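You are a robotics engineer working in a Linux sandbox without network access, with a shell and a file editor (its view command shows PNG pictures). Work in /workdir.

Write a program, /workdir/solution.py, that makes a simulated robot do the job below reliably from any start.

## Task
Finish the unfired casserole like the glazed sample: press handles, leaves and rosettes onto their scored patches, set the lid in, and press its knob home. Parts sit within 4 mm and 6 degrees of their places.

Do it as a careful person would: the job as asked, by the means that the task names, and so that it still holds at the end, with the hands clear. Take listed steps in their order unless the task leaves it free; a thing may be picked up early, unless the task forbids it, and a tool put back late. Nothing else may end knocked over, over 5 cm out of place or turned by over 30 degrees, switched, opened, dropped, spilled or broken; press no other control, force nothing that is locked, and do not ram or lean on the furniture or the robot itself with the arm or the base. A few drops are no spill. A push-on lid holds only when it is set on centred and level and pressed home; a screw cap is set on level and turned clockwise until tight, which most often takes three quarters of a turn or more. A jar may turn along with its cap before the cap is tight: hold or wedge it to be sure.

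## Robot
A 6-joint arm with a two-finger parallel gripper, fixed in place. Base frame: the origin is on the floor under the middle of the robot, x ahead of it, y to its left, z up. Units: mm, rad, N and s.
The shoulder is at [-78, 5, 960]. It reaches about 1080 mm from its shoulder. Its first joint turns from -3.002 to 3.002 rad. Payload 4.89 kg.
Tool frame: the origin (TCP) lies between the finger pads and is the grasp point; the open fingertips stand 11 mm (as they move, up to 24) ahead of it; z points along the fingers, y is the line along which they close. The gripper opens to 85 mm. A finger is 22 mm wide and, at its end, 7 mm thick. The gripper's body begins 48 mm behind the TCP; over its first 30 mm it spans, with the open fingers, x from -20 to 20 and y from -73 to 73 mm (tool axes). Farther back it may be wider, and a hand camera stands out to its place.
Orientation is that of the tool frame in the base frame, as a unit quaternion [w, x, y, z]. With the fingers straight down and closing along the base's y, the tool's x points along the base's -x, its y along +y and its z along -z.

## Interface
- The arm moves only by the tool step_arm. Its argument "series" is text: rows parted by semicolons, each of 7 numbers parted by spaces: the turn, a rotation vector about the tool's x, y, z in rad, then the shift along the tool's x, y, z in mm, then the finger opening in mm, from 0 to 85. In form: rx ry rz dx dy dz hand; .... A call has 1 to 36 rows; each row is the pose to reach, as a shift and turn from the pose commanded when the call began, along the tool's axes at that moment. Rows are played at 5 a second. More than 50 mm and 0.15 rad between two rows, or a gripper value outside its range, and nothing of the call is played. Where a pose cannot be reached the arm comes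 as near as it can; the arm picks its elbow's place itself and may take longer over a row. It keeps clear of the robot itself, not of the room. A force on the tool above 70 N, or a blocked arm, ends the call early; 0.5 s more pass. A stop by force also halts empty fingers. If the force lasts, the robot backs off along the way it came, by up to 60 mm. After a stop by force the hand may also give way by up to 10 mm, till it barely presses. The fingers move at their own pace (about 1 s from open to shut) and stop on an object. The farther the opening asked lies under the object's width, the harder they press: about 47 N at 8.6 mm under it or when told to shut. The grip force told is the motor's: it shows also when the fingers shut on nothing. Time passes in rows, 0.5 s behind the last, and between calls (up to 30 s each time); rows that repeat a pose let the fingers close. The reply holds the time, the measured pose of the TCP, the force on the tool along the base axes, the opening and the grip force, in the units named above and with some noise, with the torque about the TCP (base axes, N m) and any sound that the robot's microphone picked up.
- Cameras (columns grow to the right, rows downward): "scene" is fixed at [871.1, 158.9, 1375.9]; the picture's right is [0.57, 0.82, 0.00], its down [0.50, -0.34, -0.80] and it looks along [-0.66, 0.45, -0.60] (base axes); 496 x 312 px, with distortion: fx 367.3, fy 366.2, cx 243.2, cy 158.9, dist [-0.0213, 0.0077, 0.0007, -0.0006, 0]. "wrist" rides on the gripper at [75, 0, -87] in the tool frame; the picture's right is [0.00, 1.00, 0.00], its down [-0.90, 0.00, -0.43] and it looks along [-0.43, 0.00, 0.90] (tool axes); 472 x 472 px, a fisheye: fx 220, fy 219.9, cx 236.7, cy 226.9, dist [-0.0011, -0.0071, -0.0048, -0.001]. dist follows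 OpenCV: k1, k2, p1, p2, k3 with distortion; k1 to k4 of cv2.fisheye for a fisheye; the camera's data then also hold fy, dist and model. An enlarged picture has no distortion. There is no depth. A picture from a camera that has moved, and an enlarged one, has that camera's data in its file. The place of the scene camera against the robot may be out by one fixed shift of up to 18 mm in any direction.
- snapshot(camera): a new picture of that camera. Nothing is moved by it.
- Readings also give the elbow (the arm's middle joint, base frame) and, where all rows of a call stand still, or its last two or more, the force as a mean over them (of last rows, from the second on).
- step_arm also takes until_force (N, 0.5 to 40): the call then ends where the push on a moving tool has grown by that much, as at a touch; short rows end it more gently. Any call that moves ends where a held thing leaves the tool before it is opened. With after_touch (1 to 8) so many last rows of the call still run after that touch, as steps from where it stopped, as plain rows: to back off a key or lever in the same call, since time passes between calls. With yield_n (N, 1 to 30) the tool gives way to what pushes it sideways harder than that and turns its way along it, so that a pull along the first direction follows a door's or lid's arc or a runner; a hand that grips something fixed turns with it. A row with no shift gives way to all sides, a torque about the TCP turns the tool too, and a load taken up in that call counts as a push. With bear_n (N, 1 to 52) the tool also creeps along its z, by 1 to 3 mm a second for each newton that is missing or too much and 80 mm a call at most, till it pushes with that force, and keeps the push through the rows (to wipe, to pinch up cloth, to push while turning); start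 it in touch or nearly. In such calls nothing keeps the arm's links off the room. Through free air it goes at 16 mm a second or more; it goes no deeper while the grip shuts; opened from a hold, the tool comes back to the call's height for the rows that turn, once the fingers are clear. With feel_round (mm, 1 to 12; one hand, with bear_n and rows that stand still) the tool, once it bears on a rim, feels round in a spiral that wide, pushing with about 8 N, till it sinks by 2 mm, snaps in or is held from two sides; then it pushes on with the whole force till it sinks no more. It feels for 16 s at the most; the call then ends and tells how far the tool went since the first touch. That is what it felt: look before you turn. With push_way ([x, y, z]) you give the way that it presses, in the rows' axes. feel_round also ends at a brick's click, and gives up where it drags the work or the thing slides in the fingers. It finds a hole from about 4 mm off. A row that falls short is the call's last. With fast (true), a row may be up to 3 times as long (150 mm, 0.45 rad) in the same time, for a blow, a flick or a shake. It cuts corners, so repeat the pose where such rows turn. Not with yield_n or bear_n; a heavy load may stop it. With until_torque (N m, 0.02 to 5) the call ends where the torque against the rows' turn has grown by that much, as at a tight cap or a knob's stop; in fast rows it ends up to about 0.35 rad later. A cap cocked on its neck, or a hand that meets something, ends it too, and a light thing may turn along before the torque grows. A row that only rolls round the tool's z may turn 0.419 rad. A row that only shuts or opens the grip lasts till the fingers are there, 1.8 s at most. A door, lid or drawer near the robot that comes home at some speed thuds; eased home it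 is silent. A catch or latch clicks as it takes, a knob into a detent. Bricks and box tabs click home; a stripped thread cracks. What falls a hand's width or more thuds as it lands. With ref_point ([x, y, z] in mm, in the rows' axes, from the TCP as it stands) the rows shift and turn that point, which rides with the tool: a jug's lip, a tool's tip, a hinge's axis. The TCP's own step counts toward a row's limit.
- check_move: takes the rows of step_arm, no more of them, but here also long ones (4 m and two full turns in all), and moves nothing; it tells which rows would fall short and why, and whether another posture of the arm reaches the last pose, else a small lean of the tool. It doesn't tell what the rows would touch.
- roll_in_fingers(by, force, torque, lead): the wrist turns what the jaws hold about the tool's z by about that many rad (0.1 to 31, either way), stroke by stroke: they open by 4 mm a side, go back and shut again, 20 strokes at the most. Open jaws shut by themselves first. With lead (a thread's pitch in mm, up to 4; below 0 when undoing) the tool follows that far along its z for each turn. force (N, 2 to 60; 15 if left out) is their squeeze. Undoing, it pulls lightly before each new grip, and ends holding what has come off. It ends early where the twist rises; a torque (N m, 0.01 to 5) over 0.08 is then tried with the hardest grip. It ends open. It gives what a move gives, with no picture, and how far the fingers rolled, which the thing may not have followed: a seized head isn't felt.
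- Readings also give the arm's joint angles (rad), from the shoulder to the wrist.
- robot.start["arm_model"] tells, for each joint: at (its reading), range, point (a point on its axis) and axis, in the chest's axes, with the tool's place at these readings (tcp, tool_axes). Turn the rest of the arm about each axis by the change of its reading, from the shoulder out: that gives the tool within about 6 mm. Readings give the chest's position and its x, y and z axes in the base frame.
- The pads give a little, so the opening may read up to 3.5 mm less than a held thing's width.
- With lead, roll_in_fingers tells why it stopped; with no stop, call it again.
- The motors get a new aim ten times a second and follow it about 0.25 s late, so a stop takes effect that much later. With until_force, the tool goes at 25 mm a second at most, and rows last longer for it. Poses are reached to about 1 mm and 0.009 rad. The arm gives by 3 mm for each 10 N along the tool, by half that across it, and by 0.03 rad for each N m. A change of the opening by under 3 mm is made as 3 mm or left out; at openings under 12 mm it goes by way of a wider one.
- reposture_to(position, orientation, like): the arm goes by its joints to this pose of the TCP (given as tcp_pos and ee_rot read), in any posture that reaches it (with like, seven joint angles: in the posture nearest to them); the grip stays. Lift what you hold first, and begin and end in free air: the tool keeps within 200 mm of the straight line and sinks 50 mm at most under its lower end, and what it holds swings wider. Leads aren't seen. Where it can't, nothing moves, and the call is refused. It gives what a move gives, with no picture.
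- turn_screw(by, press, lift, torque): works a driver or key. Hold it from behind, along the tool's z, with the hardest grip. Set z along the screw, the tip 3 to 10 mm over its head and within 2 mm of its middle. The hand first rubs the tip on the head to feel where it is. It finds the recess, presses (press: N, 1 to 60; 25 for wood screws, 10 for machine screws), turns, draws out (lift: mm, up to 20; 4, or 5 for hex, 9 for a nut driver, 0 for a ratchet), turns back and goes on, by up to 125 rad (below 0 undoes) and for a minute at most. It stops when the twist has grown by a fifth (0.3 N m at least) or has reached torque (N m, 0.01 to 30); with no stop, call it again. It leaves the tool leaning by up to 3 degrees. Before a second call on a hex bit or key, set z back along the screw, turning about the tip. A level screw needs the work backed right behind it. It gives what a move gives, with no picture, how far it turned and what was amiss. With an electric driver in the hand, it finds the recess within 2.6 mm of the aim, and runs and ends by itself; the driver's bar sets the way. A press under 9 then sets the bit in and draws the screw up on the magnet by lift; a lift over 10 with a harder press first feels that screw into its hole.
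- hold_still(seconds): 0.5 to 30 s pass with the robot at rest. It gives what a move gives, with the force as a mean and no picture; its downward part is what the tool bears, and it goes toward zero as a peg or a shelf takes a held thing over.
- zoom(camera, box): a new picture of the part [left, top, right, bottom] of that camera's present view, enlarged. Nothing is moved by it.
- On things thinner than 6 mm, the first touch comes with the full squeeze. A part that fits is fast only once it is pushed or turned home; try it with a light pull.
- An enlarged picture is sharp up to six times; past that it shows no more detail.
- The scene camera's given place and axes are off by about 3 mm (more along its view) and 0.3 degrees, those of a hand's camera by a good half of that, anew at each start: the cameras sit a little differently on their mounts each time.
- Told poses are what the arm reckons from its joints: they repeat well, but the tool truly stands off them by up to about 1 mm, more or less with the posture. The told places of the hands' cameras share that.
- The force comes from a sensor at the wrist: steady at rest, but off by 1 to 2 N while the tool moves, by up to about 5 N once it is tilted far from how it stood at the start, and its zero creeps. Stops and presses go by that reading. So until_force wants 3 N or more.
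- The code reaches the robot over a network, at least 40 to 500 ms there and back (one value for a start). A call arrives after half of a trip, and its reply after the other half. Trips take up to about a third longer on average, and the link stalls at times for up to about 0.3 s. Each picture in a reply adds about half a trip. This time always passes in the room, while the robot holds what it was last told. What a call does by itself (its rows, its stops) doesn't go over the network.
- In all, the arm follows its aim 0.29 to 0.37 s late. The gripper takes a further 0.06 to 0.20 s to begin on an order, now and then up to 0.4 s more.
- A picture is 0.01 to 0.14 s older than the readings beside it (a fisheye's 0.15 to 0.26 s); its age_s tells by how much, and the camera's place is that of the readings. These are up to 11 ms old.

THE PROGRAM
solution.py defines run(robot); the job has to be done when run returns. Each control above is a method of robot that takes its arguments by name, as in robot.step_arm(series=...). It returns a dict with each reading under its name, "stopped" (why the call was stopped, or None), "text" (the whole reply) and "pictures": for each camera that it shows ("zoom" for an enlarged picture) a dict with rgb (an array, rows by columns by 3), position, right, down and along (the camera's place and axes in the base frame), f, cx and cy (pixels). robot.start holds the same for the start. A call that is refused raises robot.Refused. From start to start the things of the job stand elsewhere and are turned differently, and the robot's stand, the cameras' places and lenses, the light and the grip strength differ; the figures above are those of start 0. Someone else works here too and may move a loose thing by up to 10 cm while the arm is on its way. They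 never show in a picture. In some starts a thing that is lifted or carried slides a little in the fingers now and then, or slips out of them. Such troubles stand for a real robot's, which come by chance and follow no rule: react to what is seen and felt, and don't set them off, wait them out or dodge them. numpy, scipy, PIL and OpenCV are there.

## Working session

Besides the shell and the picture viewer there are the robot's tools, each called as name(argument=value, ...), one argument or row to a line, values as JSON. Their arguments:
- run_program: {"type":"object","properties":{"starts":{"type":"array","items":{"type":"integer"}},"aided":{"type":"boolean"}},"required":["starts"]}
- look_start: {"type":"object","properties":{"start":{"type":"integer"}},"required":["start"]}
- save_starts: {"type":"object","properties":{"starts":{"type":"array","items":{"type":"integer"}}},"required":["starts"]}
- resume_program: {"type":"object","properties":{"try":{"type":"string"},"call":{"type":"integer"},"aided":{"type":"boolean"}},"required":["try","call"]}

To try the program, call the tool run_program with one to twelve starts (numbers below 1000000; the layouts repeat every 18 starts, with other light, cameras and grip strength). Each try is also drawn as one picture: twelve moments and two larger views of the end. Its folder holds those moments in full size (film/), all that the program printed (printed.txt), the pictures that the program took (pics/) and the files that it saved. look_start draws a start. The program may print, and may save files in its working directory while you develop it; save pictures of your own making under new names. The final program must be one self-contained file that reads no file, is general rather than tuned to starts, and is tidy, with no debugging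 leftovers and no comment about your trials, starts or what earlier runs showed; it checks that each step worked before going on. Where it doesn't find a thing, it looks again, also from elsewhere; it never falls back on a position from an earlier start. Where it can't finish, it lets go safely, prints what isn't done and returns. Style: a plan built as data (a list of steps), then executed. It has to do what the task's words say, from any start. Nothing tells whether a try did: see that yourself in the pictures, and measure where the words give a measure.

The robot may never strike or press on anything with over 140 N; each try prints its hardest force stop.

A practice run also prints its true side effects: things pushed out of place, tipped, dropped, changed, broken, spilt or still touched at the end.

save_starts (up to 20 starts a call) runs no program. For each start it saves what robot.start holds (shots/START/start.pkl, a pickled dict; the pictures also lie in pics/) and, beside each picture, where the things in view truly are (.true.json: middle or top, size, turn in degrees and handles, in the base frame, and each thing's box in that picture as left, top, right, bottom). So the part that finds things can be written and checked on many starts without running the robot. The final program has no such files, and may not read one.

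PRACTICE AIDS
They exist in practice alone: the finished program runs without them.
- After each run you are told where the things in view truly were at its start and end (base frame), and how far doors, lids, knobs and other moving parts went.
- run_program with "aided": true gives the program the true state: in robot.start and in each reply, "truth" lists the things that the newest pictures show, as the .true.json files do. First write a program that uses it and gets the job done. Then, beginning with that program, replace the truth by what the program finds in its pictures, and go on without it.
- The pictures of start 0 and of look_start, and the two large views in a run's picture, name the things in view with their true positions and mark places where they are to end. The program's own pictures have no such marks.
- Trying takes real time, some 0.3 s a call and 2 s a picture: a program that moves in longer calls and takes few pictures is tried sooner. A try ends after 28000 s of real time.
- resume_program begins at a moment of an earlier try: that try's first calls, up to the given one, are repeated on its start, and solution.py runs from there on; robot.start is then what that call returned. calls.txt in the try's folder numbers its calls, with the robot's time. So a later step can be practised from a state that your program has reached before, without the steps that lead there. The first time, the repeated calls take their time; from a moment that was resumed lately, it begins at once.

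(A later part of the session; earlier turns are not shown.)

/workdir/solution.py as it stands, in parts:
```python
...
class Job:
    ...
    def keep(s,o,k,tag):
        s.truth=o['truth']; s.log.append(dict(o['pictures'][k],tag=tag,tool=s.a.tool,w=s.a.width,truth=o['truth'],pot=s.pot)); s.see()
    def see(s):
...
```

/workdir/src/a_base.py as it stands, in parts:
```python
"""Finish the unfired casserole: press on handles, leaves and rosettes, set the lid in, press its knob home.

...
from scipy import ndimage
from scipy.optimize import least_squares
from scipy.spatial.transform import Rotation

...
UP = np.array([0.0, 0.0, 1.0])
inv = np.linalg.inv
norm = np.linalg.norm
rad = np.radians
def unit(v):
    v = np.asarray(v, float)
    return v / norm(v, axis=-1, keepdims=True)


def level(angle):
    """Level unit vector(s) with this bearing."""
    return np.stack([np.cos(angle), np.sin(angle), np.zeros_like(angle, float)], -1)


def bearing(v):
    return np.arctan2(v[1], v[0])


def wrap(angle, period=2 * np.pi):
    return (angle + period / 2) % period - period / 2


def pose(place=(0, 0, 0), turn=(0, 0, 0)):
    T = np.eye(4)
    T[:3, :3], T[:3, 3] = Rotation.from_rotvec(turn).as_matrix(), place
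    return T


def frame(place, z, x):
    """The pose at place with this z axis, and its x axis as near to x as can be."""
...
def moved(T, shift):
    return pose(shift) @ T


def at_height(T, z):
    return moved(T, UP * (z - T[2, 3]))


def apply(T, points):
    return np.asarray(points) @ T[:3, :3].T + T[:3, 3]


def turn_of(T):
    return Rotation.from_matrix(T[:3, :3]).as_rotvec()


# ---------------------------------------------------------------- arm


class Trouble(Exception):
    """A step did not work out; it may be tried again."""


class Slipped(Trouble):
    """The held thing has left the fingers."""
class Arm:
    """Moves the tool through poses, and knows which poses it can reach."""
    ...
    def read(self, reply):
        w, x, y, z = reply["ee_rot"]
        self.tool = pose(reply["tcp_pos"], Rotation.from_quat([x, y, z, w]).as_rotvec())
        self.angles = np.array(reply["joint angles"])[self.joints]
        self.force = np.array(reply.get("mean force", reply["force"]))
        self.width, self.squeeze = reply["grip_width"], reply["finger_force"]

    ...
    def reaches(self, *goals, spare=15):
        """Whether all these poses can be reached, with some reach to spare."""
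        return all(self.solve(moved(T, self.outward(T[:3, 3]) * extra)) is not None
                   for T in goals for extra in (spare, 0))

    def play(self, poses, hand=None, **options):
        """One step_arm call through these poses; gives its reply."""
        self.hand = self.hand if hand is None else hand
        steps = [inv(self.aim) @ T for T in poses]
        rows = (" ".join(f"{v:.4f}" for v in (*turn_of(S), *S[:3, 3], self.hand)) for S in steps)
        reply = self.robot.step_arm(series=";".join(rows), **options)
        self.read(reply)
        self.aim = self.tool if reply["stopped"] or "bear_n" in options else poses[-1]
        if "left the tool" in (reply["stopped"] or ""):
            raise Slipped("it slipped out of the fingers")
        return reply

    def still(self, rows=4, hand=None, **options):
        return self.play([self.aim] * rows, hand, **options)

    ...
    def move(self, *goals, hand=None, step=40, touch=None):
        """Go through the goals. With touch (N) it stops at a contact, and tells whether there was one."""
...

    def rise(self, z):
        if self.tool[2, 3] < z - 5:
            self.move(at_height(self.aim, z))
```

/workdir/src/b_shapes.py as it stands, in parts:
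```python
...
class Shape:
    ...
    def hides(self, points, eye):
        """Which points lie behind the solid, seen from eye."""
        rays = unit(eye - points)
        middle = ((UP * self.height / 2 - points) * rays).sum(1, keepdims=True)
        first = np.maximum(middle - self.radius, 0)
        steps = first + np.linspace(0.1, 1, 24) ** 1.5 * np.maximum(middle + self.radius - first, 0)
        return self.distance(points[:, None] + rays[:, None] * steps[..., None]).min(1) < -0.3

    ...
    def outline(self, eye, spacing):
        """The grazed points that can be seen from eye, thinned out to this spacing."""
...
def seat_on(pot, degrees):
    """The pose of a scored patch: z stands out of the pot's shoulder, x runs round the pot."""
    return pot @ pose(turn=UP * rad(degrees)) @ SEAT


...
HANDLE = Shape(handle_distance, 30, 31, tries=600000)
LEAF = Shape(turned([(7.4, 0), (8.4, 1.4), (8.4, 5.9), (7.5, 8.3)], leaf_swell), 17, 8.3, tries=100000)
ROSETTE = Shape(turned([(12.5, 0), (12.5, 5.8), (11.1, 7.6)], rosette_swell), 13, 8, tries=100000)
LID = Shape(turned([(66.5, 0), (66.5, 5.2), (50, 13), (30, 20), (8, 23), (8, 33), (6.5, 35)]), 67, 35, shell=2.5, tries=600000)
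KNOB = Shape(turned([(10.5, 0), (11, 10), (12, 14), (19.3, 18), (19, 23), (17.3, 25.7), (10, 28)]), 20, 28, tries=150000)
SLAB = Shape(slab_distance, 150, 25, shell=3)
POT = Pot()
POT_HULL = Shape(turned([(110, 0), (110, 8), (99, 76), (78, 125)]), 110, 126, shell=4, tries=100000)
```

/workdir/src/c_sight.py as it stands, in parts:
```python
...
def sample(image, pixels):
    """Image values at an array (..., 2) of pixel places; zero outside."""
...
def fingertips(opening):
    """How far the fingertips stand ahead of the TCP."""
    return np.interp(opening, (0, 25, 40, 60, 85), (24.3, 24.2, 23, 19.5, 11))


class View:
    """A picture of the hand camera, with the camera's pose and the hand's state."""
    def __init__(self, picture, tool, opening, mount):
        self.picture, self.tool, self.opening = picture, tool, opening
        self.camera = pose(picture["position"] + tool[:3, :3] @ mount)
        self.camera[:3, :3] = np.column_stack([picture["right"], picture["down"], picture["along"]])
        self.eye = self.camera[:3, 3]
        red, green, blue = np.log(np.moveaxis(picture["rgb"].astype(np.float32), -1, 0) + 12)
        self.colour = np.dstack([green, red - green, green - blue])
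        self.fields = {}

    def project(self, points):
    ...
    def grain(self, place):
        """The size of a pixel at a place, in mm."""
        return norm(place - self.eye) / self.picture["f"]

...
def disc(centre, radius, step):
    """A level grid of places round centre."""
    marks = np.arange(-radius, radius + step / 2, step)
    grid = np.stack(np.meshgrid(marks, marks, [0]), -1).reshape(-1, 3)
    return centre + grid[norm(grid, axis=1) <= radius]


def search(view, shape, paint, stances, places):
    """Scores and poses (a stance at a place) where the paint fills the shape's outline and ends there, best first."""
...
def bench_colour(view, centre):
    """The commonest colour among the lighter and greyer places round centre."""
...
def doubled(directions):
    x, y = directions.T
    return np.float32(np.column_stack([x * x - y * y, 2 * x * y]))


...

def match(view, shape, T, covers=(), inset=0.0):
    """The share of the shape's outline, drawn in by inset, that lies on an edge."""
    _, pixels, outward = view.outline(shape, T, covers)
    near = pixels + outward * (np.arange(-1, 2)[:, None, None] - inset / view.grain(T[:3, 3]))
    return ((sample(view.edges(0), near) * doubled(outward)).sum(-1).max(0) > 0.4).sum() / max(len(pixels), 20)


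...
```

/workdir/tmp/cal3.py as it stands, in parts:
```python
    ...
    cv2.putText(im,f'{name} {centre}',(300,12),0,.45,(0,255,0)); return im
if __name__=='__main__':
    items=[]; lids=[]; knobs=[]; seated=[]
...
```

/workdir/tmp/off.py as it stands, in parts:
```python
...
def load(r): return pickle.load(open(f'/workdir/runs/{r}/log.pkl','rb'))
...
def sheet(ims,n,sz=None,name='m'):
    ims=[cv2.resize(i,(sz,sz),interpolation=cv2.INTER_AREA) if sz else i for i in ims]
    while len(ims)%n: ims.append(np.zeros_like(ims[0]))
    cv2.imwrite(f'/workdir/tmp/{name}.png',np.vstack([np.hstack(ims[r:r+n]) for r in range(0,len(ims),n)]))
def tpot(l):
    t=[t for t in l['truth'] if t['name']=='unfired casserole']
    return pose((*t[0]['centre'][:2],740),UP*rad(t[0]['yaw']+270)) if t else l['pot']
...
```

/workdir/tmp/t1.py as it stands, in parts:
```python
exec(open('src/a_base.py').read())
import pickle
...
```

```bash
cd /workdir && cp solution.py dev/trial_last.py && python - <<'EOF'
import re
p='src/a_base.py'; s=open(p).read()
s=s.replace("from scipy.optimize import least_squares\n","")
old=s[s.index("    def play(self"):s.index("    def still(self")]
new='''    def play(self, poses, hand=None, **options):
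        """One step_arm call through these poses, with one opening or one for each; gives its reply."""
        openings = np.broadcast_to(self.hand if hand is None else hand, len(poses))
        steps = [inv(self.aim) @ T for T in poses]
        rows = (" ".join(f"{v:.4f}" for v in (*turn_of(S), *S[:3, 3], opening)) for S, opening in zip(steps, openings))
        reply = self.robot.step_arm(series=";".join(rows), **options)
        self.read(reply)
        self.aim, self.hand = self.tool if reply["stopped"] or "bear_n" in options else poses[-1], openings[-1]
        if "left the tool" in (reply["stopped"] or ""):
            raise Slipped("it slipped out of the fingers")
        return reply

'''
s=s.replace(old,new)
old=s[s.index("    def rise(self"):]
new='''    def travel(self, goal, hand=None):
        """Go to a pose by way of a height that clears everything on the bench."""
        self.move(self.above(self.aim), self.above(goal), goal, hand=hand)

    def above(self, T):
        """A pose over T at the travelling height, drawn in toward the robot as far as its reach demands."""
        raised = at_height(T, max(T[2, 3], CLEAR_HEIGHT))
        options = (moved(raised, -pull * self.outward(T[:3, 3])) for pull in range(0, 200, 20))
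        return next((option for option in options if self.reaches(option, spare=5)), T)

    def withdraw(self, shift):
        """Take the opened fingers off a thing, which may be told as the thing leaving them."""
        goal = moved(self.aim, shift)
        try:
            self.move(goal, step=15)
        except Slipped:
            self.move(goal, step=15)

    def feel(self, way, depth, force, step):
        """Go this way, by depth at most, till the tool bears lightly on something; gives the pose of the touch."""
        self.still(3)
        rest, goal = self.force, moved(self.aim, way * depth)
        while self.move(goal, step=step, touch=force):
            touch = self.aim
            self.play([moved(touch, way * 1.5)] * 3)
            if (rest - self.force) @ way > 1:
                return touch
            if (goal - self.aim)[:3, 3] @ way < 0:
                break
        raise Trouble("it met nothing where it was to touch")
'''
s=s.replace(old,new)
s=s.replace('''# ---------------------------------------------------------------- arm

''','''# ---------------------------------------------------------------- arm

BENCH = 740
CLEAR_HEIGHT = BENCH + 315

''')
open(p,'w').write(s)

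p='src/c_sight.py'; s=open(p).read()
old=s[s.index("def match("):]
new='''def match(view, shape, T, covers=()):
    """The share of the shape's outline that lies on an edge."""
    _, pixels, outward = view.outline(shape, T, covers)
    near = pixels + outward * np.arange(-1, 2)[:, None, None]
    return ((sample(view.edges(0), near) * doubled(outward)).sum(-1).max(0) > 0.4).sum() / max(len(pixels), 20)


def filled(view, shape, T, paint, covers=()):
    """How well the paint fills the shape's outline."""
    _, pixels, outward = view.outline(shape, T, covers)
    return sample(paint, pixels - outward * 2.5 / view.grain(T[:3, 3])).sum() / max(len(pixels), 20)


def facing(view, pot):
    """The pot, turned so that its scored patches lie on those in the view."""
    rings = np.array([apply(seat, ring) for seat, ring, _ in POT.patches])

    def misfit(T):
        pixels = view.project(apply(T, rings))
        along = unit(np.roll(pixels, 1, 1) - np.roll(pixels, -1, 1)).reshape(-1, 2)
        return (sample(view.edges(1.2), pixels.reshape(-1, 2)) * doubled(along)).sum()
    return min((pot @ pose(turn=UP * angle) for angle in rad(np.arange(360))), key=misfit)


class Eye:
    """Takes pictures with the hand camera. mount is how far the camera truly sits from its told place."""

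    def __init__(self, robot, arm):
        self.robot, self.arm, self.mount = robot, arm, np.zeros(3)
        self.first = self.view(robot.start["pictures"]["wrist"])

    def view(self, picture):
        LOG.append(dict(picture, tool=self.arm.tool, w=self.arm.width, mount=self.mount, fits=[], tag=tag()))  #D
        picture["log"] = LOG[-1]  #D
        return View(picture, self.arm.tool, self.arm.width, self.mount)

    def whole(self):
        return self.view(self.robot.snapshot(camera="wrist")["pictures"]["wrist"])

    def zoom(self, place, radius):
        """An enlarged picture of what lies within radius of a place."""
        first = self.first
        place = apply(first.tool @ inv(self.arm.tool), place)
        half = np.clip(np.arctan(radius / norm(place - first.eye)) * first.picture["f"], 40, 200)
        middle = np.clip(first.project(place), half, np.array(first.colour.shape[1::-1]) - half)
        box = np.r_[middle - half, middle + half].astype(int).tolist()
        return self.view(self.robot.zoom(camera="wrist", box=box)["pictures"]["zoom"])

    def stand(self, place, distance, side=UP, x=None):
        """A pose of the tool from which a place is seen from this side, or from as near to it as the arm reaches."""
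        outward, offset = self.arm.outward(place), apply(inv(self.first.tool), self.first.eye)
        for lean in np.arange(0, 1, 0.15):
            back = unit(side - lean * outward)
            T = frame(place + back * distance, -back, -outward if x is None else x) @ pose(-offset)
            if self.arm.reaches(T):
                return T
        raise Trouble("a place to look from is out of reach")
'''
s=s.replace(old,new)
open(p,'w').write(s)
EOF
cat > src/d_job.py <<'EOF'


# ---------------------------------------------------------------- the things and their places


@dataclass(frozen=True)
class Kind:
    """A kind of loose thing, and how it is handled."""
    name: str
    shape: Shape
    paint: str
    folds: int          # it looks the same this many ways round
    width: float        # across the pinch
    grip: float         # the opening asked to hold it
    ease: float         # the opening that frees it
    pinch: float        # the height of the pinch over its foot
    ahead: float        # how far the pinch lies ahead of the TCP
    sway: float = 0     # how far it may tip sideways on its foot, in degrees
    slant: float = 0    # how far the push on it slants downhill

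    def hold(self, lean):
        """The tool's pose in the thing's frame; the tool leans about the line along which the fingers close."""
        corner = max(0, 11 * np.sin(lean) + self.ahead - fingertips(self.width))
        return pose(UP * (self.pinch + corner), (0, lean, 0)) @ frame(UP * self.ahead, -UP, (1, 0, 0))

    def stances(self):
        return turns(24 // self.folds if self.folds < ROUND else 1, 2 * np.pi / self.folds)

    def middle(self, T):
        return apply(T, UP * self.shape.height / 2)


def turns(count, whole=2 * np.pi):
    return [pose(turn=UP * whole * i / count) for i in range(count)]


ROUND = 12
HANDLES = Kind("handle", HANDLE, "clay", 2, width=11.2, grip=8.4, ease=16, pinch=25, ahead=11, sway=4, slant=0.4)
LEAVES = Kind("leaf", LEAF, "green", 2, width=16.8, grip=14, ease=22.3, pinch=2.2, ahead=24.2)
ROSETTES = Kind("rosette", ROSETTE, "white", 8, width=24, grip=21, ease=28.5, pinch=2.8, ahead=24.2, slant=0.1)
LIDS = Kind("lid", LID, "clay", ROUND, width=15.6, grip=0, ease=36, pinch=25, ahead=24.2)
KNOBS = Kind("knob", KNOB, "clay", ROUND, width=37.2, grip=0, ease=56, pinch=20, ahead=13)
LID_SEAT = pose(UP * 116)
KNOB_SEAT = pose(UP * 23)


def offset(seat, T):
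    """How far a thing is off its seat: shifts in mm and turns in degrees, in the seat's axes."""
    return np.r_[apply(inv(seat), T[:3, 3]), np.degrees(turn_of(inv(seat) @ T))]


def laid_on(seat, T):
    """T brought down onto the plane of the seat, keeping its sideways tip and its turn."""
    x, y, _, tip, _, turn = offset(seat, T)
    return seat @ pose((x, y, 0), rad([tip, 0, turn]))


# ---------------------------------------------------------------- the job


class Job:
    def __init__(self, robot):
        self.robot, self.arm = robot, Arm(robot)
        self.eye = Eye(robot, self.arm)
        self.pot = self.slab = self.lid = self.bench = None
        self.haunts = {}    # for each kind, where to look for it first
        self.way = []       # the poses through which the held thing was carried

    # ---- finding

    def survey(self):
        """Find the pot and the slab, and where the other things are likely to be."""
        scene = self.robot.start["pictures"]["scene"]
        eye, along = np.array(scene["position"]), np.array(scene["along"])
        aim = eye + along * (BENCH - eye[2]) / along[2]
        for centre in [aim, *(aim + 200 * level(rad(np.arange(0, 360, 90))))]:
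            self.arm.travel(self.eye.stand(centre, 510), hand=85)
            view = self.eye.whole()
            self.bench = bench_colour(view, centre)
            clay, slate = view.paint("clay", self.bench), view.paint("slate", self.bench)
            pots = search(view, POT_HULL, clay, turns(1), disc(centre, 450, 6))
            slabs = search(view, SLAB, slate, turns(36, np.pi), disc(centre, 450, 8))
            note("survey", [round(s, 2) for s, _ in pots[:2] + slabs[:2]])  #D
            if not pots or not slabs or pots[0][0] < 0.6:
                continue
            self.slab = fit(view, SLAB, slabs[0][1], (8, 8, 0, 0, 0, 4))
            if match(view, SLAB, self.slab, [(POT_HULL, pots[0][1])]) < 0.6:
                continue
            for kind in (HANDLES, LEAVES, ROSETTES):
                self.haunts[kind] = [self.slab[:3, 3]]
            for kind in (LIDS, KNOBS):
                found = search(view, kind.shape, clay, turns(1), self.open_places(view, pots[0][1], disc(pots[0][1][:3, 3], 420, 3)))
                self.haunts[kind] = [T[:3, 3] for _, T in found[:2]]
            if self.measure_pot(pots[0][1]):
                return
        raise Trouble("the casserole and the slab were not found")

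    def measure_pot(self, pot):
        """Fix the pot's pose, and the camera's true place on the hand, from several sides."""
        self.arm.travel(self.eye.stand(pot[:3, 3], 400))
        view = self.eye.zoom(apply(pot, UP * 70), 135)
        pot = facing(view, fit(view, POT, pot, (8, 8, 0, 0, 0, 0)))
        views = [self.look_at_pot(pot, degrees) for degrees in (50, 0, -50)]
        terms = np.vstack([np.hstack([np.eye(3)[:, :2], -view.tool[:3, :3]]) for view in views])
        for spread in ((4, 4, 4, 0, 0, 2), (1.5, 1.5, 1.5, 0, 0, 1)):
            views = [View(view.picture, view.tool, view.opening, self.eye.mount) for view in views]
            fits = [fit(view, POT, pot, spread) for view in views]
            x, y, *shift = np.linalg.lstsq(terms, np.concatenate([T[:3, 3] - UP * BENCH for T in fits]), rcond=None)[0]
            pot, self.eye.mount = pose((x, y, BENCH), UP * bearing(sum(T[:3, 0] for T in fits))), self.eye.mount + shift
        note("pot", pot[:2, 3], np.degrees(bearing(pot[:3, 0])), "mount", self.eye.mount, [round(match(view, POT, T), 2) for view, T in zip(views, fits)])  #D
        if min(match(view, POT, T) for view, T in zip(views, fits)) < 0.6 or norm(self.eye.mount) > 8:
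            self.eye.mount = np.zeros(3)
            return False
        self.pot = pot
        return True

    def look_at_pot(self, pot, degrees):
        """A view of the whole pot from above and from this side of its front."""
        front, middle = bearing(pot[:3, 0]), apply(pot, UP * 100)
        side = unit(level(front + rad(degrees)) + 1.45 * UP)
        self.arm.move(self.eye.stand(middle, 270, side, level(front - 0.8 * rad(degrees))), hand=85)
        return self.eye.zoom(middle, 135)

    def track_pot(self, view, covers=()):
        """Follow the pot, which slides a little under a push."""
        pot = fit(view, POT, self.pot, (3, 3, 0, 0, 0, 2), covers)
        seen = match(view, POT, pot, covers)
        self.pot = pot if seen > 0.5 else None
        if self.pot is None:
            raise Trouble("the casserole is not where it was")

    def open_places(self, view, pot, places):
        """These places set down on the slab, the bat or the bench, without those that the pot hides."""
        on_slab = (abs(apply(inv(self.slab), places)[:, :2]) < (85, 120)).all(1)
        on_bat = norm(apply(inv(pot), places)[:, :2], axis=1) < 110
        places = np.column_stack([places[:, :2], BENCH + 25 * on_slab + 8.2 * on_bat])
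        return places[~POT_HULL.hides(apply(inv(pot), places + 10 * UP), apply(inv(pot), view.eye))]

    def sees(self, view, kind, T, covers=()):
        edges, paint = match(view, kind.shape, T, covers), filled(view, kind.shape, T, view.paint(kind.paint, self.bench), covers)
        view.picture["log"]["seen"] = edges, paint  #D
        return edges > 0.65 and paint > 0.3

    def find(self, kind):
        """The pose of a loose thing of this kind: it is sought where it is likely to be, then all round the pot."""
        ring = self.pot[:3, 3] + 240 * level(bearing(self.pot[:3, 0]) + rad([0, 60, -60, 120, -120]))
        for centre in [*self.haunts[kind], *ring]:
            self.arm.travel(self.eye.stand(centre, 400), hand=85)
            view = self.eye.zoom(centre, 190)
            places = self.open_places(view, self.pot, disc(centre, 200, 2.5))
            found = search(view, kind.shape, view.paint(kind.paint, self.bench), kind.stances(), places)
            for _, guess in found:
                view = self.eye.zoom(kind.middle(guess), kind.shape.radius + 25)
                T = fit(view, kind.shape, guess, (3, 3, 0, 0, 0, 8 * (kind.folds < ROUND)))
                if self.sees(view, kind, T):
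                    return T
        raise Trouble(f"no loose {kind.name} was found")

    # ---- taking and carrying

    def plan_hold(self, kind, thing, seat):
        """The least lean, and the handiest ways round for the thing and for its seat, that the arm can reach."""
        def handiest(T, count, clearance, hold):
            options = sorted((T @ turn for turn in turns(count)), key=lambda P: P[:3, 0] @ self.arm.outward(P[:3, 3]))
            return next((P for P in options[:max(2, count // 2)] if self.arm.reaches(P @ hold, P @ pose(UP * clearance) @ hold)), None)

        for lean in rad([0, 10, 15, 20, 25, 30, 35]):
            hold = kind.hold(lean)
            place = handiest(seat, ROUND if kind.folds == ROUND else 2, 45, hold)
            start = None if place is None else handiest(thing, kind.folds, 145 if kind.folds == ROUND else 60, hold)
            if start is not None:
                return start, hold, inv(self.pot) @ place
        raise Trouble(f"the {kind.name} is out of reach")

    def grasp(self, kind):
        self.arm.still(6, kind.grip)
        self.check_hold(kind)

    def holds(self):
        return self.arm.squeeze > 8 and self.arm.width > self.arm.hand + 1

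    def check_hold(self, kind):
        if not self.holds():
            raise Slipped(f"the {kind.name} is not in the fingers")
        if abs(self.arm.width - kind.width) > 2.5:
            raise Trouble(f"the {kind.name} sits askew in the fingers")

    def pick(self, kind, seat):
        """Find a thing and take hold of it. Gives the tool's pose in its frame, and its seat in the pot's frame."""
        thing, hold, seat = self.plan_hold(kind, self.find(kind), seat)
        self.haunts[kind].insert(0, thing[:3, 3])
        self.arm.travel(moved(thing @ hold, UP * 38), hand=kind.width + 16)
        for last in (False, True):
            view = self.eye.zoom(kind.middle(thing), kind.shape.radius + 15)
            seen = fit(view, kind.shape, thing, (2.5, 2.5, 0, 0, 0, 4 * (kind.folds < ROUND)))
            if not self.sees(view, kind, seen) or last and norm(offset(thing, seen)[:2]) > 2.5:
                raise Trouble(f"the {kind.name} is not where it was")
            thing = seen
            if not last and self.arm.move(moved(thing @ hold, UP * 30), thing @ hold, step=5, touch=5):
                raise Trouble(f"the fingers met something beside the {kind.name}")
        self.way = [self.arm.aim]
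        self.grasp(kind)
        self.haunts[kind].pop(0)
        note(kind.name, "at", thing[:3, 3], "lean", np.degrees(np.arccos(-hold[2, 2])), self.arm.width, self.arm.squeeze)  #D
        return hold, seat

    def carry(self, kind, *goals):
        self.way += goals
        self.arm.move(*goals, step=30)
        self.check_hold(kind)

    def round_the_pot(self, thing, seat):
        """Upright poses that lead low over the bench and round the pot's near side to beside a seat."""
        centre = self.pot[:3, 3]
        near = bearing(-self.arm.outward(centre))
        ends = [(wrap(bearing(T[:3, 3] - centre) - near), wrap(bearing(T[:3, 0]) - bearing(-self.arm.outward(T[:3, 3]))))
                for T in (thing, seat)]
        poses = []
        for side, turn in np.linspace(*ends, int(abs(ends[1][0] - ends[0][0]) / 0.45) + 2)[1:]:
            place = centre + 170 * level(near + side)
            poses.append(at_height(pose(place, UP * (bearing(-self.arm.outward(place)) + turn)), thing[2, 3]))
        return poses

    def let_go(self, kind):
        """Put what is held back where it was taken, and lift the open hand clear."""
        arm = self.arm
        try:
            if self.holds() and self.way:
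                nearest = np.argmin([norm(T[:3, 3] - arm.tool[:3, 3]) for T in self.way])
                arm.move(*self.way[nearest:0:-1], moved(self.way[0], 12 * UP), step=30)
                arm.move(moved(self.way[0], -10 * UP), step=2, touch=3)
        except Slipped:
            pass
        if self.way:
            self.haunts[kind].insert(0, np.r_[arm.tool[:2, 3], BENCH])
        self.way = []
        arm.still(4, max(arm.hand, kind.ease))
        arm.withdraw(-45 * arm.aim[:3, 2])
        arm.move(arm.above(arm.aim))

    # ---- handles, leaves and rosettes

    def look_at_patch(self, kind, seat, guess, spread):
        """Follow the pot, and find the part that lies on the patch between the fingers."""
        self.track_pot(self.eye.zoom(apply(self.pot, 0.6 * seat[:3, 3] + 48 * UP), 110), [(kind.shape, guess)])
        seat = self.pot @ seat
        view = self.eye.zoom(kind.middle(seat), 40)
        part = fit(view, kind.shape, laid_on(seat, guess), (2.5, spread, 0, kind.sway, 0, 3))
        if not self.sees(view, kind, part):
            note("   unseen", view.picture["log"]["seen"])  #D
            raise Trouble(f"the {kind.name} is not seen on its patch")
        return part

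    def touch_patch(self, kind, seat, hold):
        """Rest the held part on its patch, correcting till it lies true. Gives the hold as it then is."""
        for _ in range(5):
            place = self.pot @ seat
            self.arm.move(place @ pose(8 * UP) @ hold)
            self.check_hold(kind)
            touch = self.arm.feel(-place[:3, 2], 18, force=2, step=0.5)
            part = self.look_at_patch(kind, seat, self.arm.tool @ inv(hold), 1.5)
            hold, error = inv(part) @ self.arm.tool, offset(self.pot @ seat, part)
            note("   touch", error[[0, 1, 3, 5]], "proud", offset(place, touch @ inv(self.nominal))[2])  #D
            if norm(error[:2]) < 1.7 and norm(error[3:]) < 3:
                return hold, touch
            self.arm.move(moved(self.arm.aim, 6 * place[:3, 2]))
        raise Trouble(f"the {kind.name} does not come to lie true on its patch")

    def press_on(self, step):
        """Take a part to its patch, and press it on till it stays there when the fingers open."""
        arm, kind = self.arm, step.kind
        nominal, seat = self.pick(kind, self.pot @ step.seat)
        self.nominal = nominal  #D
        lifted = at_height(arm.aim @ inv(nominal), BENCH + 37 + kind.shape.height)
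        route = [lifted, *self.round_the_pot(lifted, self.pot @ seat), self.pot @ seat @ pose(45 * UP)]
        self.carry(kind, *(T @ nominal for T in route))
        self.track_pot(self.eye.zoom(apply(self.pot, 0.6 * seat[:3, 3] + 48 * UP), 110), [(kind.shape, route[-1])])
        hold = nominal
        for _ in range(10):
            hold, touch = self.touch_patch(kind, seat, hold)
            normal = (self.pot @ seat)[:3, 2]
            downhill = unit(normal * normal[2] - UP)
            arm.play([moved(touch, 4 * unit(kind.slant * downhill - normal))] * 6, [kind.grip] * 2 + [kind.ease] * 4)
            play = (arm.width - kind.width) / 2
            centred = arm.tool @ inv(hold)
            part = self.look_at_patch(kind, seat, moved(centred, downhill * play / 2), 2.5)
            slide = (apply(part, UP * kind.pinch) - apply(centred, UP * kind.pinch)) @ downhill
            error = offset(self.pot @ seat, part)
            note("   eased", error[[0, 1, 3, 5]], "gap", play - slide)  #D
            if play - slide > 0.8 and norm(error[:2]) < 3 and norm(error[3:]) < 4.5:
                self.way = []
                arm.withdraw(part[:3, 3] - centred[:3, 3] + normal)
                arm.withdraw(45 * normal)
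                return
            proud = np.clip(offset(np.eye(4), hold @ inv(nominal))[2], -5, 5) if kind.sway else 0
            hold = pose(UP * proud) @ nominal
            across = apply(inv(self.pot @ seat) @ centred, UP * kind.pinch)[1]
            arm.play([self.pot @ seat @ pose((error[0], across, 0.3)) @ hold] * 3)
            self.grasp(kind)
        raise Trouble(f"the {kind.name} does not stay on its patch")

    # ---- lid and knob

    def measure_hold(self, kind, hold):
        """The tool's pose in the frame of the round thing that it holds up."""
        guess = self.arm.tool @ inv(hold)
        view = self.eye.zoom(kind.middle(guess), kind.shape.radius + 15)
        thing = fit(view, kind.shape, guess, (2, 1, 3, 2, 3, 0))
        note("   in hand", offset(guess, thing)[:5])  #D
        if not self.sees(view, kind, thing):
            raise Trouble(f"the {kind.name} sits askew in the fingers")
        return hold

    def set_in(self, step):
        """Take the lid by its stub and lower it into the pot's mouth."""
        arm, kind = self.arm, step.kind
        hold, seat = self.pick(kind, self.pot @ step.seat)
        height = (self.pot @ seat)[2, 3] + 29
        self.carry(kind, at_height(arm.aim @ inv(hold), height) @ hold)
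        hold = self.measure_hold(kind, hold)
        self.carry(kind, at_height(self.pot @ seat, height) @ hold)
        self.track_pot(self.eye.zoom(apply(self.pot, 100 * UP), 125), [(LID, arm.tool @ inv(hold))])
        arm.move(self.pot @ seat @ pose(18 * UP) @ hold)
        touch = arm.feel(-UP, 28, force=3, step=2)
        note("   touch", offset(self.pot @ seat, touch @ inv(hold))[:3])  #D
        self.way = []
        arm.play([touch] * 5, kind.ease)
        arm.withdraw(50 * UP)

    def press_home(self, step):
        """Take the knob, lower it onto the lid's stub and push till it snaps home."""
        arm, kind = self.arm, step.kind
        hold, seat = self.pick(kind, self.pot @ step.seat)
        height = (self.pot @ seat)[2, 3] + 36
        self.carry(kind, at_height(arm.aim @ inv(hold), height) @ hold)
        hold = self.measure_hold(kind, hold)
        self.carry(kind, at_height(self.pot @ seat, height) @ hold)
        view = self.eye.zoom(apply(self.pot, 125 * UP), 90)
        lid = fit(view, LID, self.pot @ seat @ inv(KNOB_SEAT), (2, 2, 0, 0, 0, 0), [(KNOB, arm.tool @ inv(hold)), (POT, self.pot)])
        note("   lid", offset(self.pot @ seat, lid)[:2], lid[:2, 3])  #D
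        place = lid @ KNOB_SEAT
        arm.move(place @ pose(18 * UP) @ hold)
        arm.still(3)
        rest = arm.force
        touch = arm.feel(-UP, 28, force=4, step=1)
        note("   touch", offset(place, touch @ inv(hold))[:3])  #D
        while "snap" not in arm.play([moved(arm.aim, -2.5 * UP)] * 4)["text"]:
            if (arm.force - rest)[2] > 50 or arm.aim[2, 3] < touch[2, 3] - 30:
                raise Trouble("the knob does not snap home")
        note("   snap", arm.force - rest)  #D
        self.way = []
        arm.play([moved(touch, -2 * UP)] * 3)
        arm.still(4, kind.ease)
        arm.withdraw(50 * UP)

    # ---- checking

    def is_done(self, step):
        """Whether the step's thing is seen sitting true on its seat."""
        kind, round_thing = step.kind, step.kind.folds == ROUND
        self.track_pot(self.look_at_pot(self.pot, 0.55 * np.degrees(bearing(step.seat[:3, 3]))))
        seat, covers = self.pot @ step.seat, [(POT, self.pot)] * round_thing
        view = self.eye.zoom(kind.middle(seat), kind.shape.radius + 20)
        thing = fit(view, kind.shape, seat, (2, 2, 0, kind.sway / 2, 0, 3 * (not round_thing)), covers)
        error, seen = offset(seat, thing), self.sees(view, kind, thing, covers)
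        note("   check", error[[0, 1, 3, 5]], view.picture["log"]["seen"])  #D
        return seen and norm(error[:3]) < 4 and norm(error[3:]) < 6

    def finish(self, step, tries=8):
        """Do a step, anew after any trouble, till it is seen to be done."""
        for _ in range(tries):
            try:
                if self.pot is None:
                    self.survey()
                step.action(self, step)
                if self.is_done(step):
                    return True
            except (Trouble, self.robot.Refused) as trouble:
                print(f"{step.text}: {trouble}")
                self.let_go(step.kind)
        return False


@dataclass(frozen=True)
class Step:
    text: str
    action: callable
    kind: Kind
    seat: np.ndarray    # in the pot's frame


PLAN = [
    Step("press on the first handle", Job.press_on, HANDLES, seat_on(np.eye(4), 90)),
    Step("press on the second handle", Job.press_on, HANDLES, seat_on(np.eye(4), -90)),
    Step("press on the first leaf", Job.press_on, LEAVES, seat_on(np.eye(4), 54)),
    Step("press on the second leaf", Job.press_on, LEAVES, seat_on(np.eye(4), -54)),
    Step("press on the first rosette", Job.press_on, ROSETTES, seat_on(np.eye(4), 18)),
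    Step("press on the second rosette", Job.press_on, ROSETTES, seat_on(np.eye(4), -18)),
    Step("set the lid in", Job.set_in, LIDS, LID_SEAT),
    Step("press the knob home", Job.press_home, KNOBS, LID_SEAT @ KNOB_SEAT),
]


def run(robot):
    job = Job(robot)
    for number, step in enumerate(PLAN):
        if not job.finish(step):
            print("Not done:", "; ".join(step.text for step in PLAN[number:]))
            return
    job.arm.move(job.arm.above(job.arm.aim))
    print("The casserole is finished.")
EOF
cat > dev/tail.py <<'EOF'


import pickle, sys, traceback
LOG = []
def tag():
    f = sys._getframe(2); names = []
    while f and len(names) < 2:
        if f.f_code.co_name not in ('zoom', 'whole', '<listcomp>'): names.append(f.f_code.co_name)
        f = f.f_back
    return ' '.join(names)
def note(*a):
    def f(x):
        if isinstance(x, str): return x
        x = np.asarray(x, float)
        return ','.join(f'{v:.2f}' if isinstance(a, tuple) and abs(x).max() <= 1 and x.min() >= 0 else f'{v:.1f}' for v in x.ravel())
    print(*map(f, a), f'#{len(LOG) - 1}')
_fit = fit
SHAPES = {id(v): k for k, v in list(globals().items()) if isinstance(v, Shape)}
def fit(view, shape, guess, spread, covers=(), axes=None):
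    T = _fit(view, shape, guess, spread, covers, axes)
    view.picture['log']['fits'].append((SHAPES[id(shape)], T, guess, [(SHAPES[id(s)], P) for s, P in covers]))
    return T
_run = run
def run(robot):
    try: _run(robot)
    except Exception: print(traceback.format_exc()[-900:])
    finally: pickle.dump(LOG, open('log.pkl', 'wb'))
EOF
cat > build.sh <<'EOF'
#!/bin/bash
# build.sh dev | final
cd /workdir
if [ "$1" = final ]; then cat src/a_base.py src/b_shapes.py src/c_sight.py src/d_job.py | grep -v '#D$' > solution.py
else cat src/a_base.py src/b_shapes.py src/c_sight.py src/d_job.py dev/tail.py > solution.py; fi
python -c "import ast;ast.parse(open('solution.py').read())" && wc -l solution.py
EOF
chmod +x build.sh; ./build.sh dev; time python -c "import solution"
```

```text
1016 solution.py
real	0m1.750s
user	0m1.704s
sys	0m0.154s
```

run_program(
  starts=[0],
)

```text
start 0: the program ran to its end; ended at 787 s after 401 calls; force stops 0; side effects: none; picture: runs/045_start0/film.png
truly, at the start (base frame, mm): loop handle middle [552.0, 565.0, 780.0], turned 46.0 degrees; loop handle middle [609.0, 509.0, 780.0], turned 46.0 degrees; clay leaf middle [496.0, 508.0, 769.0], turned -44.0 degrees; clay leaf middle [553.0, 452.0, 769.0], turned -44.0 degrees; clay rosette middle [440.0, 451.0, 769.0], turned -44.0 degrees; clay rosette middle [497.0, 395.0, 769.0], turned -44.0 degrees; knobless lid middle [312.0, 963.0, 757.0], turned -47.0 degrees; clay knob middle [166.0, 647.0, 754.0], turned -64.0 degrees
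truly, at the end (base frame, mm): loop handle middle [454.0, 611.0, 843.0], turned 44.0 degrees; loop handle middle [317.0, 751.0, 844.0], turned 45.0 degrees; clay leaf middle [399.0, 593.0, 836.0], turned -171.0 degrees; clay leaf middle [297.0, 696.0, 836.0], turned 81.0 degrees; clay rosette middle [344.0, 602.0, 836.0], turned 153.0 degrees; clay rosette middle [500.0, 396.0, 769.0], turned -42.0 degrees; knobless lid middle [312.0, 963.0, 757.0], turned -47.0 degrees; clay knob middle [166.0, 647.0, 754.0], turned -64.0 degrees; slate slab middle [525.0, 480.0, 752.0], turned -44.0 degrees; red tape gun middle [704.0, 342.0, 769.0], turned 55.0 degrees; unfired casserole middle [386.0, 682.0, 803.0], turned -45.0 degrees
truly, parts that move: brown carton left top flap turns from 90 (shut) to 0 (open) degrees: 0 at the start, 0 to 0 on the way, 0 at the end; brown carton left wall turns from 90 (shut) to 0 (open) degrees: 2 at the start, 2 to 2 on the way, 2 at the end; brown carton front top flap turns from 90 (shut) to 0 (open) degrees: 0 at the start, 0 to 0 on the way, 0 at the end; brown carton front bottom flap turns from 90 (shut) to 0 (open) degrees: 0 at the start, 0 to 0 on the way, 0 at the end
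0.2 proud -0.7 #16
   eased -0.1,0.1,-0.2,-0.4 gap 3.1 #18
   check -0.9,-0.9,-2.8,-0.0 0.74,1.00 #20
handle at 609.6,509.5,765.0 lean 10.0 11.2 25.2 #24
   touch 0.4,0.9,0.4,-0.6 proud -0.1 #27
   eased 0.4,0.4,-0.2,0.1 gap 3.0 #29
   check 0.3,-0.4,-2.7,-1.1 0.81,1.00 #31
leaf at 496.0,508.5,765.0 lean 0.00 16.7 16.8 #35
   touch 0.3,-0.0,0.2,0.0 proud 0.59 #38
   eased -0.0,-0.2,0.2,-0.3 gap 3.3 #40
   check -0.1,0.3,0.0,-0.2 1.00,1.00 #42
leaf at 554.1,451.5,765.0 lean 0.00 16.7 17.7 #46
   touch -0.4,0.0,-0.0,-0.1 proud 0.03 #49
   eased -0.0,0.1,-0.0,0.2 gap 2.5 #51
   check 0.3,-0.0,0.0,0.5 0.98,1.00 #53
rosette at 440.8,451.1,765.0 lean 0.00 24.0 16.5 #57
   touch 0.1,0.2,-0.1,-0.3 proud 0.14 #60
   eased -0.3,-4.3,0.1,3.0 gap 0.05 #62
   touch -0.9,0.2,0.2,4.7 proud -0.1 #64
   touch 0.1,0.4,-0.1,0.3 proud -0.0 #66
   eased 0.1,-4.8,-0.2,1.7 gap -0.1 #68
   touch -1.2,0.3,-0.1,3.8 proud 0.13 #70
   touch -0.6,0.6,0.3,0.1 proud 0.14 #72
   unseen 0.93,0.29 #74
press on the first rosette: the rosette is not seen on its patch
rosette at 291.7,502.6,740.0 lean 0.00 24.0 16.7 #78
   touch -1.3,-0.1,0.0,0.1 proud -0.3 #81
   eased -1.5,-0.2,-0.0,0.2 gap 4.0 #83
   check -1.0,0.0,-0.0,-0.3 0.79,0.67 #85
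rosette at 498.3,395.6,765.0 lean 0.00 24.0 17.3 #92
   unseen 0.92,0.18 #95
press on the second rosette: the rosette is not seen on its patch
rosette at 497.9,395.7,765.0 lean 0.00 24.0 17.5 #99
   touch -1.8,0.4,-0.3,0.6 proud 0.92 #102
   unseen 0.87,0.16 #104
press on the second rosette: the rosette is not seen on its patch
rosette at 498.4,395.4,765.0 lean 0.00 24.0 18.0 #108
   unseen 0.84,0.20 #111
press on the second rosette: the rosette is not seen on its patch
rosette at 498.0,394.8,765.0 lean 0.00 24.0 18.0 #115
   unseen 0.91,0.20 #118
press on the second rosette: the rosette is not seen on its patch
rosette at 498.2,395.7,765.0 lean 0.00 24.0 17.9 #122
   unseen 0.89,0.16 #125
press on the second rosette: the rosette is not seen on its patch
rosette at 497.6,395.9,765.0 lean 0.00 24.0 16.7 #129
   unseen 0.89,0.24 #132
press on the second rosette: the rosette is not seen on its patch
rosette at 498.6,396.0,765.0 lean 0.00 24.0 17.0 #136
   unseen 0.92,0.24 #139
press on the second rosette: the rosette is not seen on its patch
rosette at 499.0,396.3,765.0 lean 0.00 24.0 18.1 #143
   unseen 0.91,0.29 #146
press on the second rosette: the rosette is not seen on its patch
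Not done: press on the second rosette; set the lid in; press the knob home
```

```bash
cd /workdir && cat > tmp/sh.py <<'EOF'
# sh.py RUN idx-list ncols size [raw]
import sys,pickle
exec(open('/workdir/tmp/off.py').read().split('def tpot')[0])
def sheet(ims,n,sz=None,name='m'):
    ims=[cv2.resize(i,(sz,sz),interpolation=cv2.INTER_AREA) if sz else i for i in ims]
    while len(ims)%n: ims.append(np.zeros_like(ims[0]))
    cv2.imwrite(f'/workdir/tmp/{name}.png',np.vstack([np.hstack(ims[r:r+n]) for r in range(0,len(ims),n)]))
def LV(l): return View(l,l['tool'],l['w'],l['mount'])
def render(l,i,sz,raw=False):
    v=LV(l); k=sz/l['rgb'].shape[1]; im=cv2.resize(np.ascontiguousarray(l['rgb'][...,::-1]),(sz,sz),interpolation=cv2.INTER_AREA if k<1 else cv2.INTER_CUBIC)
    if not raw:
        for (s,T,g,cov),col in zip(l['fits'][-2:],[(255,255,0),(255,0,255)]):
            for p in v.outline(globals()[s],T,[(globals()[a],b) for a,b in cov])[1]: cv2.circle(im,tuple(np.int32(((p+.5)*k-.5)*16)),8,col,-1,cv2.LINE_AA,4)
    cv2.putText(im,f"{i} {l['tag'].split()[0]} "+' '.join(f'{x:.2f}' for x in l.get('seen',())),(4,14),0,0.5,(255,255,255),1,cv2.LINE_AA); return im
if __name__=='__main__' and len(sys.argv)>3:
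    ims=[]
    for spec in sys.argv[1].split('+'):
        r,idx=spec.split(':'); L=load(r)
        for part in idx.split(','):
            a,*b=part.split('-'); ims+=[render(L[i],i,int(sys.argv[3]),len(sys.argv)>4) for i in range(int(a),min(len(L),int((b or [a])[0])+1))]
    sheet(ims,int(sys.argv[2]))
EOF
python tmp/sh.py 045_start0:2,3,57,60,62,74,75,76,83,85,86,95 6 300; head -5 runs/045_start0/printed.txt
```

```text
survey 0.97,0.29,0.85,0.52 #1
pot 385.8,675.9 -135.0 mount -0.5,-1.0,2.2 0.92,0.90,0.96 #5
handle at 552.8,565.6,765.0 lean 0.00 10.8 20.7 #9
   touch 1.8,1.0,0.5,-2.5 proud 0.10 #12
   touch -1.8,-1.2,-0.4,3.0 proud -0.2 #14
```

View /workdir/tmp/m.png

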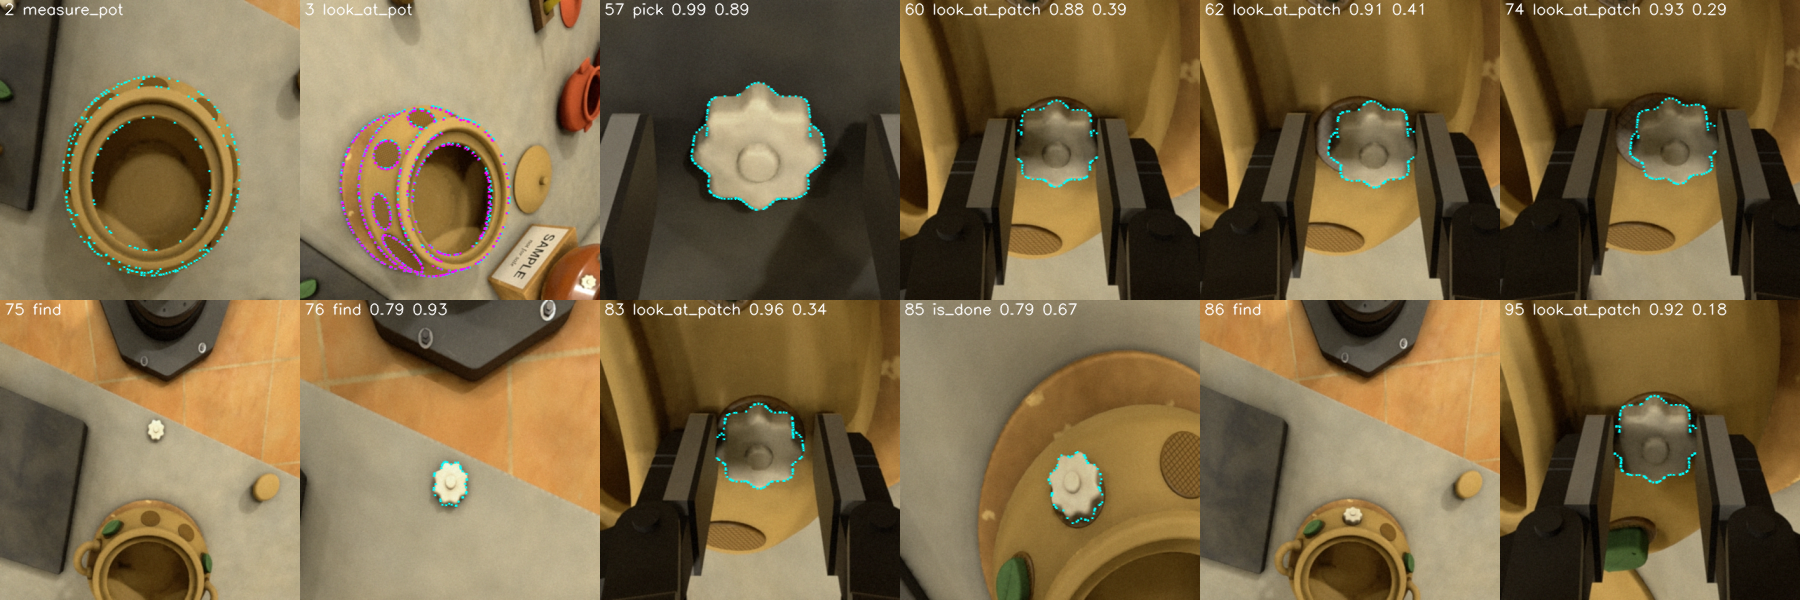

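```bash
cd /workdir && cat > tmp/q1.py <<'EOF'
exec(open('tmp/sh.py').read().split("if __name__")[0])
L=load('045_start0'); bench=bench_colour(LV(L[1]),np.array([386,676,740.]))
for i,l in enumerate(L[:100]):
    for s,T,g,cov in l['fits'][-1:]:
        v=LV(l)
        if s=='POT': print(i,l['tag'][:9],T[:2,3],np.degrees(bearing(T[:3,0])).round(1),round(match(v,POT,T,[(globals()[a],b) for a,b in cov]),2),end=' | ')
print()
for i,l in enumerate(L):
    for s,T,g,cov in l['fits'][-1:]:
        if s=='ROSETTE' and i<100:
            v=LV(l); _,px,o=v.outline(ROSETTE,T); c=sample(v.colour,px-o*2.5/v.grain(T[:3,3]))-bench; print(i,np.median(c,0)*100,end=' ')
EOF
python tmp/q1.py; python tmp/sh.py 045_start0:10,11,13,15,17,19 3 472
```

```text
2 measure_p [384.1 675.3] 0.0 0.68 | 3 look_at_p [385.9 676. ] -134.9 0.85 | 4 look_at_p [385.7 675.9] -134.8 0.66 | 5 look_at_p [385.6 675.7] -135.1 0.77 | 10 press_on  [386.  675.8] -135.6 0.91 | 11 look_at_p [386.  675.3] -134.9 0.9 | 13 look_at_p [386.2 675.2] -136.0 0.88 | 15 look_at_p [386.1 675.2] -136.0 0.87 | 17 look_at_p [386.5 674.9] -136.0 0.88 | 19 look_at_p [386.7 675.2] -135.1 0.89 | 25 press_on  [386.4 674.8] -135.5 0.93 | 26 look_at_p [386.  675.4] -135.5 0.95 | 28 look_at_p [385.7 675.5] -135.5 0.93 | 30 look_at_p [385.1 675.9] -135.4 0.91 | 36 press_on  [385.7 676. ] -135.2 0.92 | 37 look_at_p [385.8 675.6] -134.9 0.89 | 39 look_at_p [386.2 676.1] -135.0 0.9 | 41 look_at_p [386.3 676.5] -135.1 0.85 | 47 press_on  [385.7 676.2] -135.3 0.95 | 48 look_at_p [385.8 676. ] -135.0 0.9 | 50 look_at_p [386.4 676.2] -135.4 0.88 | 52 look_at_p [386.  676.7] -135.2 0.85 | 58 press_on  [386.  676.3] -135.2 0.89 | 59 look_at_p [385.8 676. ] -135.2 0.86 | 61 look_at_p [387.  678.6] -135.1 0.87 | 63 look_at_p [386.9 678.1] -135.3 0.91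 | 65 look_at_p [386.4 677.7] -135.3 0.83 | 67 look_at_p [388.5 680.2] -135.4 0.85 | 69 look_at_p [388.3 680. ] -135.1 0.85 | 71 look_at_p [388.  679.9] -135.0 0.89 | 73 look_at_p [389.3 682.1] -135.5 0.86 | 79 press_on  [388.6 681.9] -135.7 0.89 | 80 look_at_p [389.2 682. ] -135.3 0.85 | 82 look_at_p [389.8 683.3] -135.3 0.84 | 84 look_at_p [390.6 683.7] -135.4 0.83 | 93 press_on  [390.  683.4] -135.5 0.84 | 94 look_at_p [389.8 683.5] -136.2 0.79 | 
55 [49.5 -5.9 -4.7] 56 [38.2 -2.4 -0.1] 57 [23.2  1.   0.5] 60 [-21.6   2.8   4.2] 62 [-16.1   3.8   6.9] 64 [-24.7   2.5   4.7] 66 [-22.6   2.6   3.4] 68 [-9.6  3.3  3.9] 70 [-17.9   3.    5.1] 72 [-27.9   2.6   4.8] 74 [-32.7   4.    8.7] 76 [49.5 -4.4 -3.1] 77 [38.1  0.9  1.1] 78 [4.4 2.1 3.4] 81 [-20.8   3.4   7.1] 83 [-26.9   3.8   6.6] 85 [29.   0.2  2.2] 87 [17.   0.2 -1. ] 88 [13.6  0.2  0.7] 90 [50.1 -4.1 -3.6] 91 [47.5 -0.5  0.6] 92 [29.6  1.   0.2] 95 [-43.1   3.9   7.5] 97 [41.3 -2.4 -0.6] 98 [35.1 -0.7  0.4] 99 [27.2  1.   0.3] 
```

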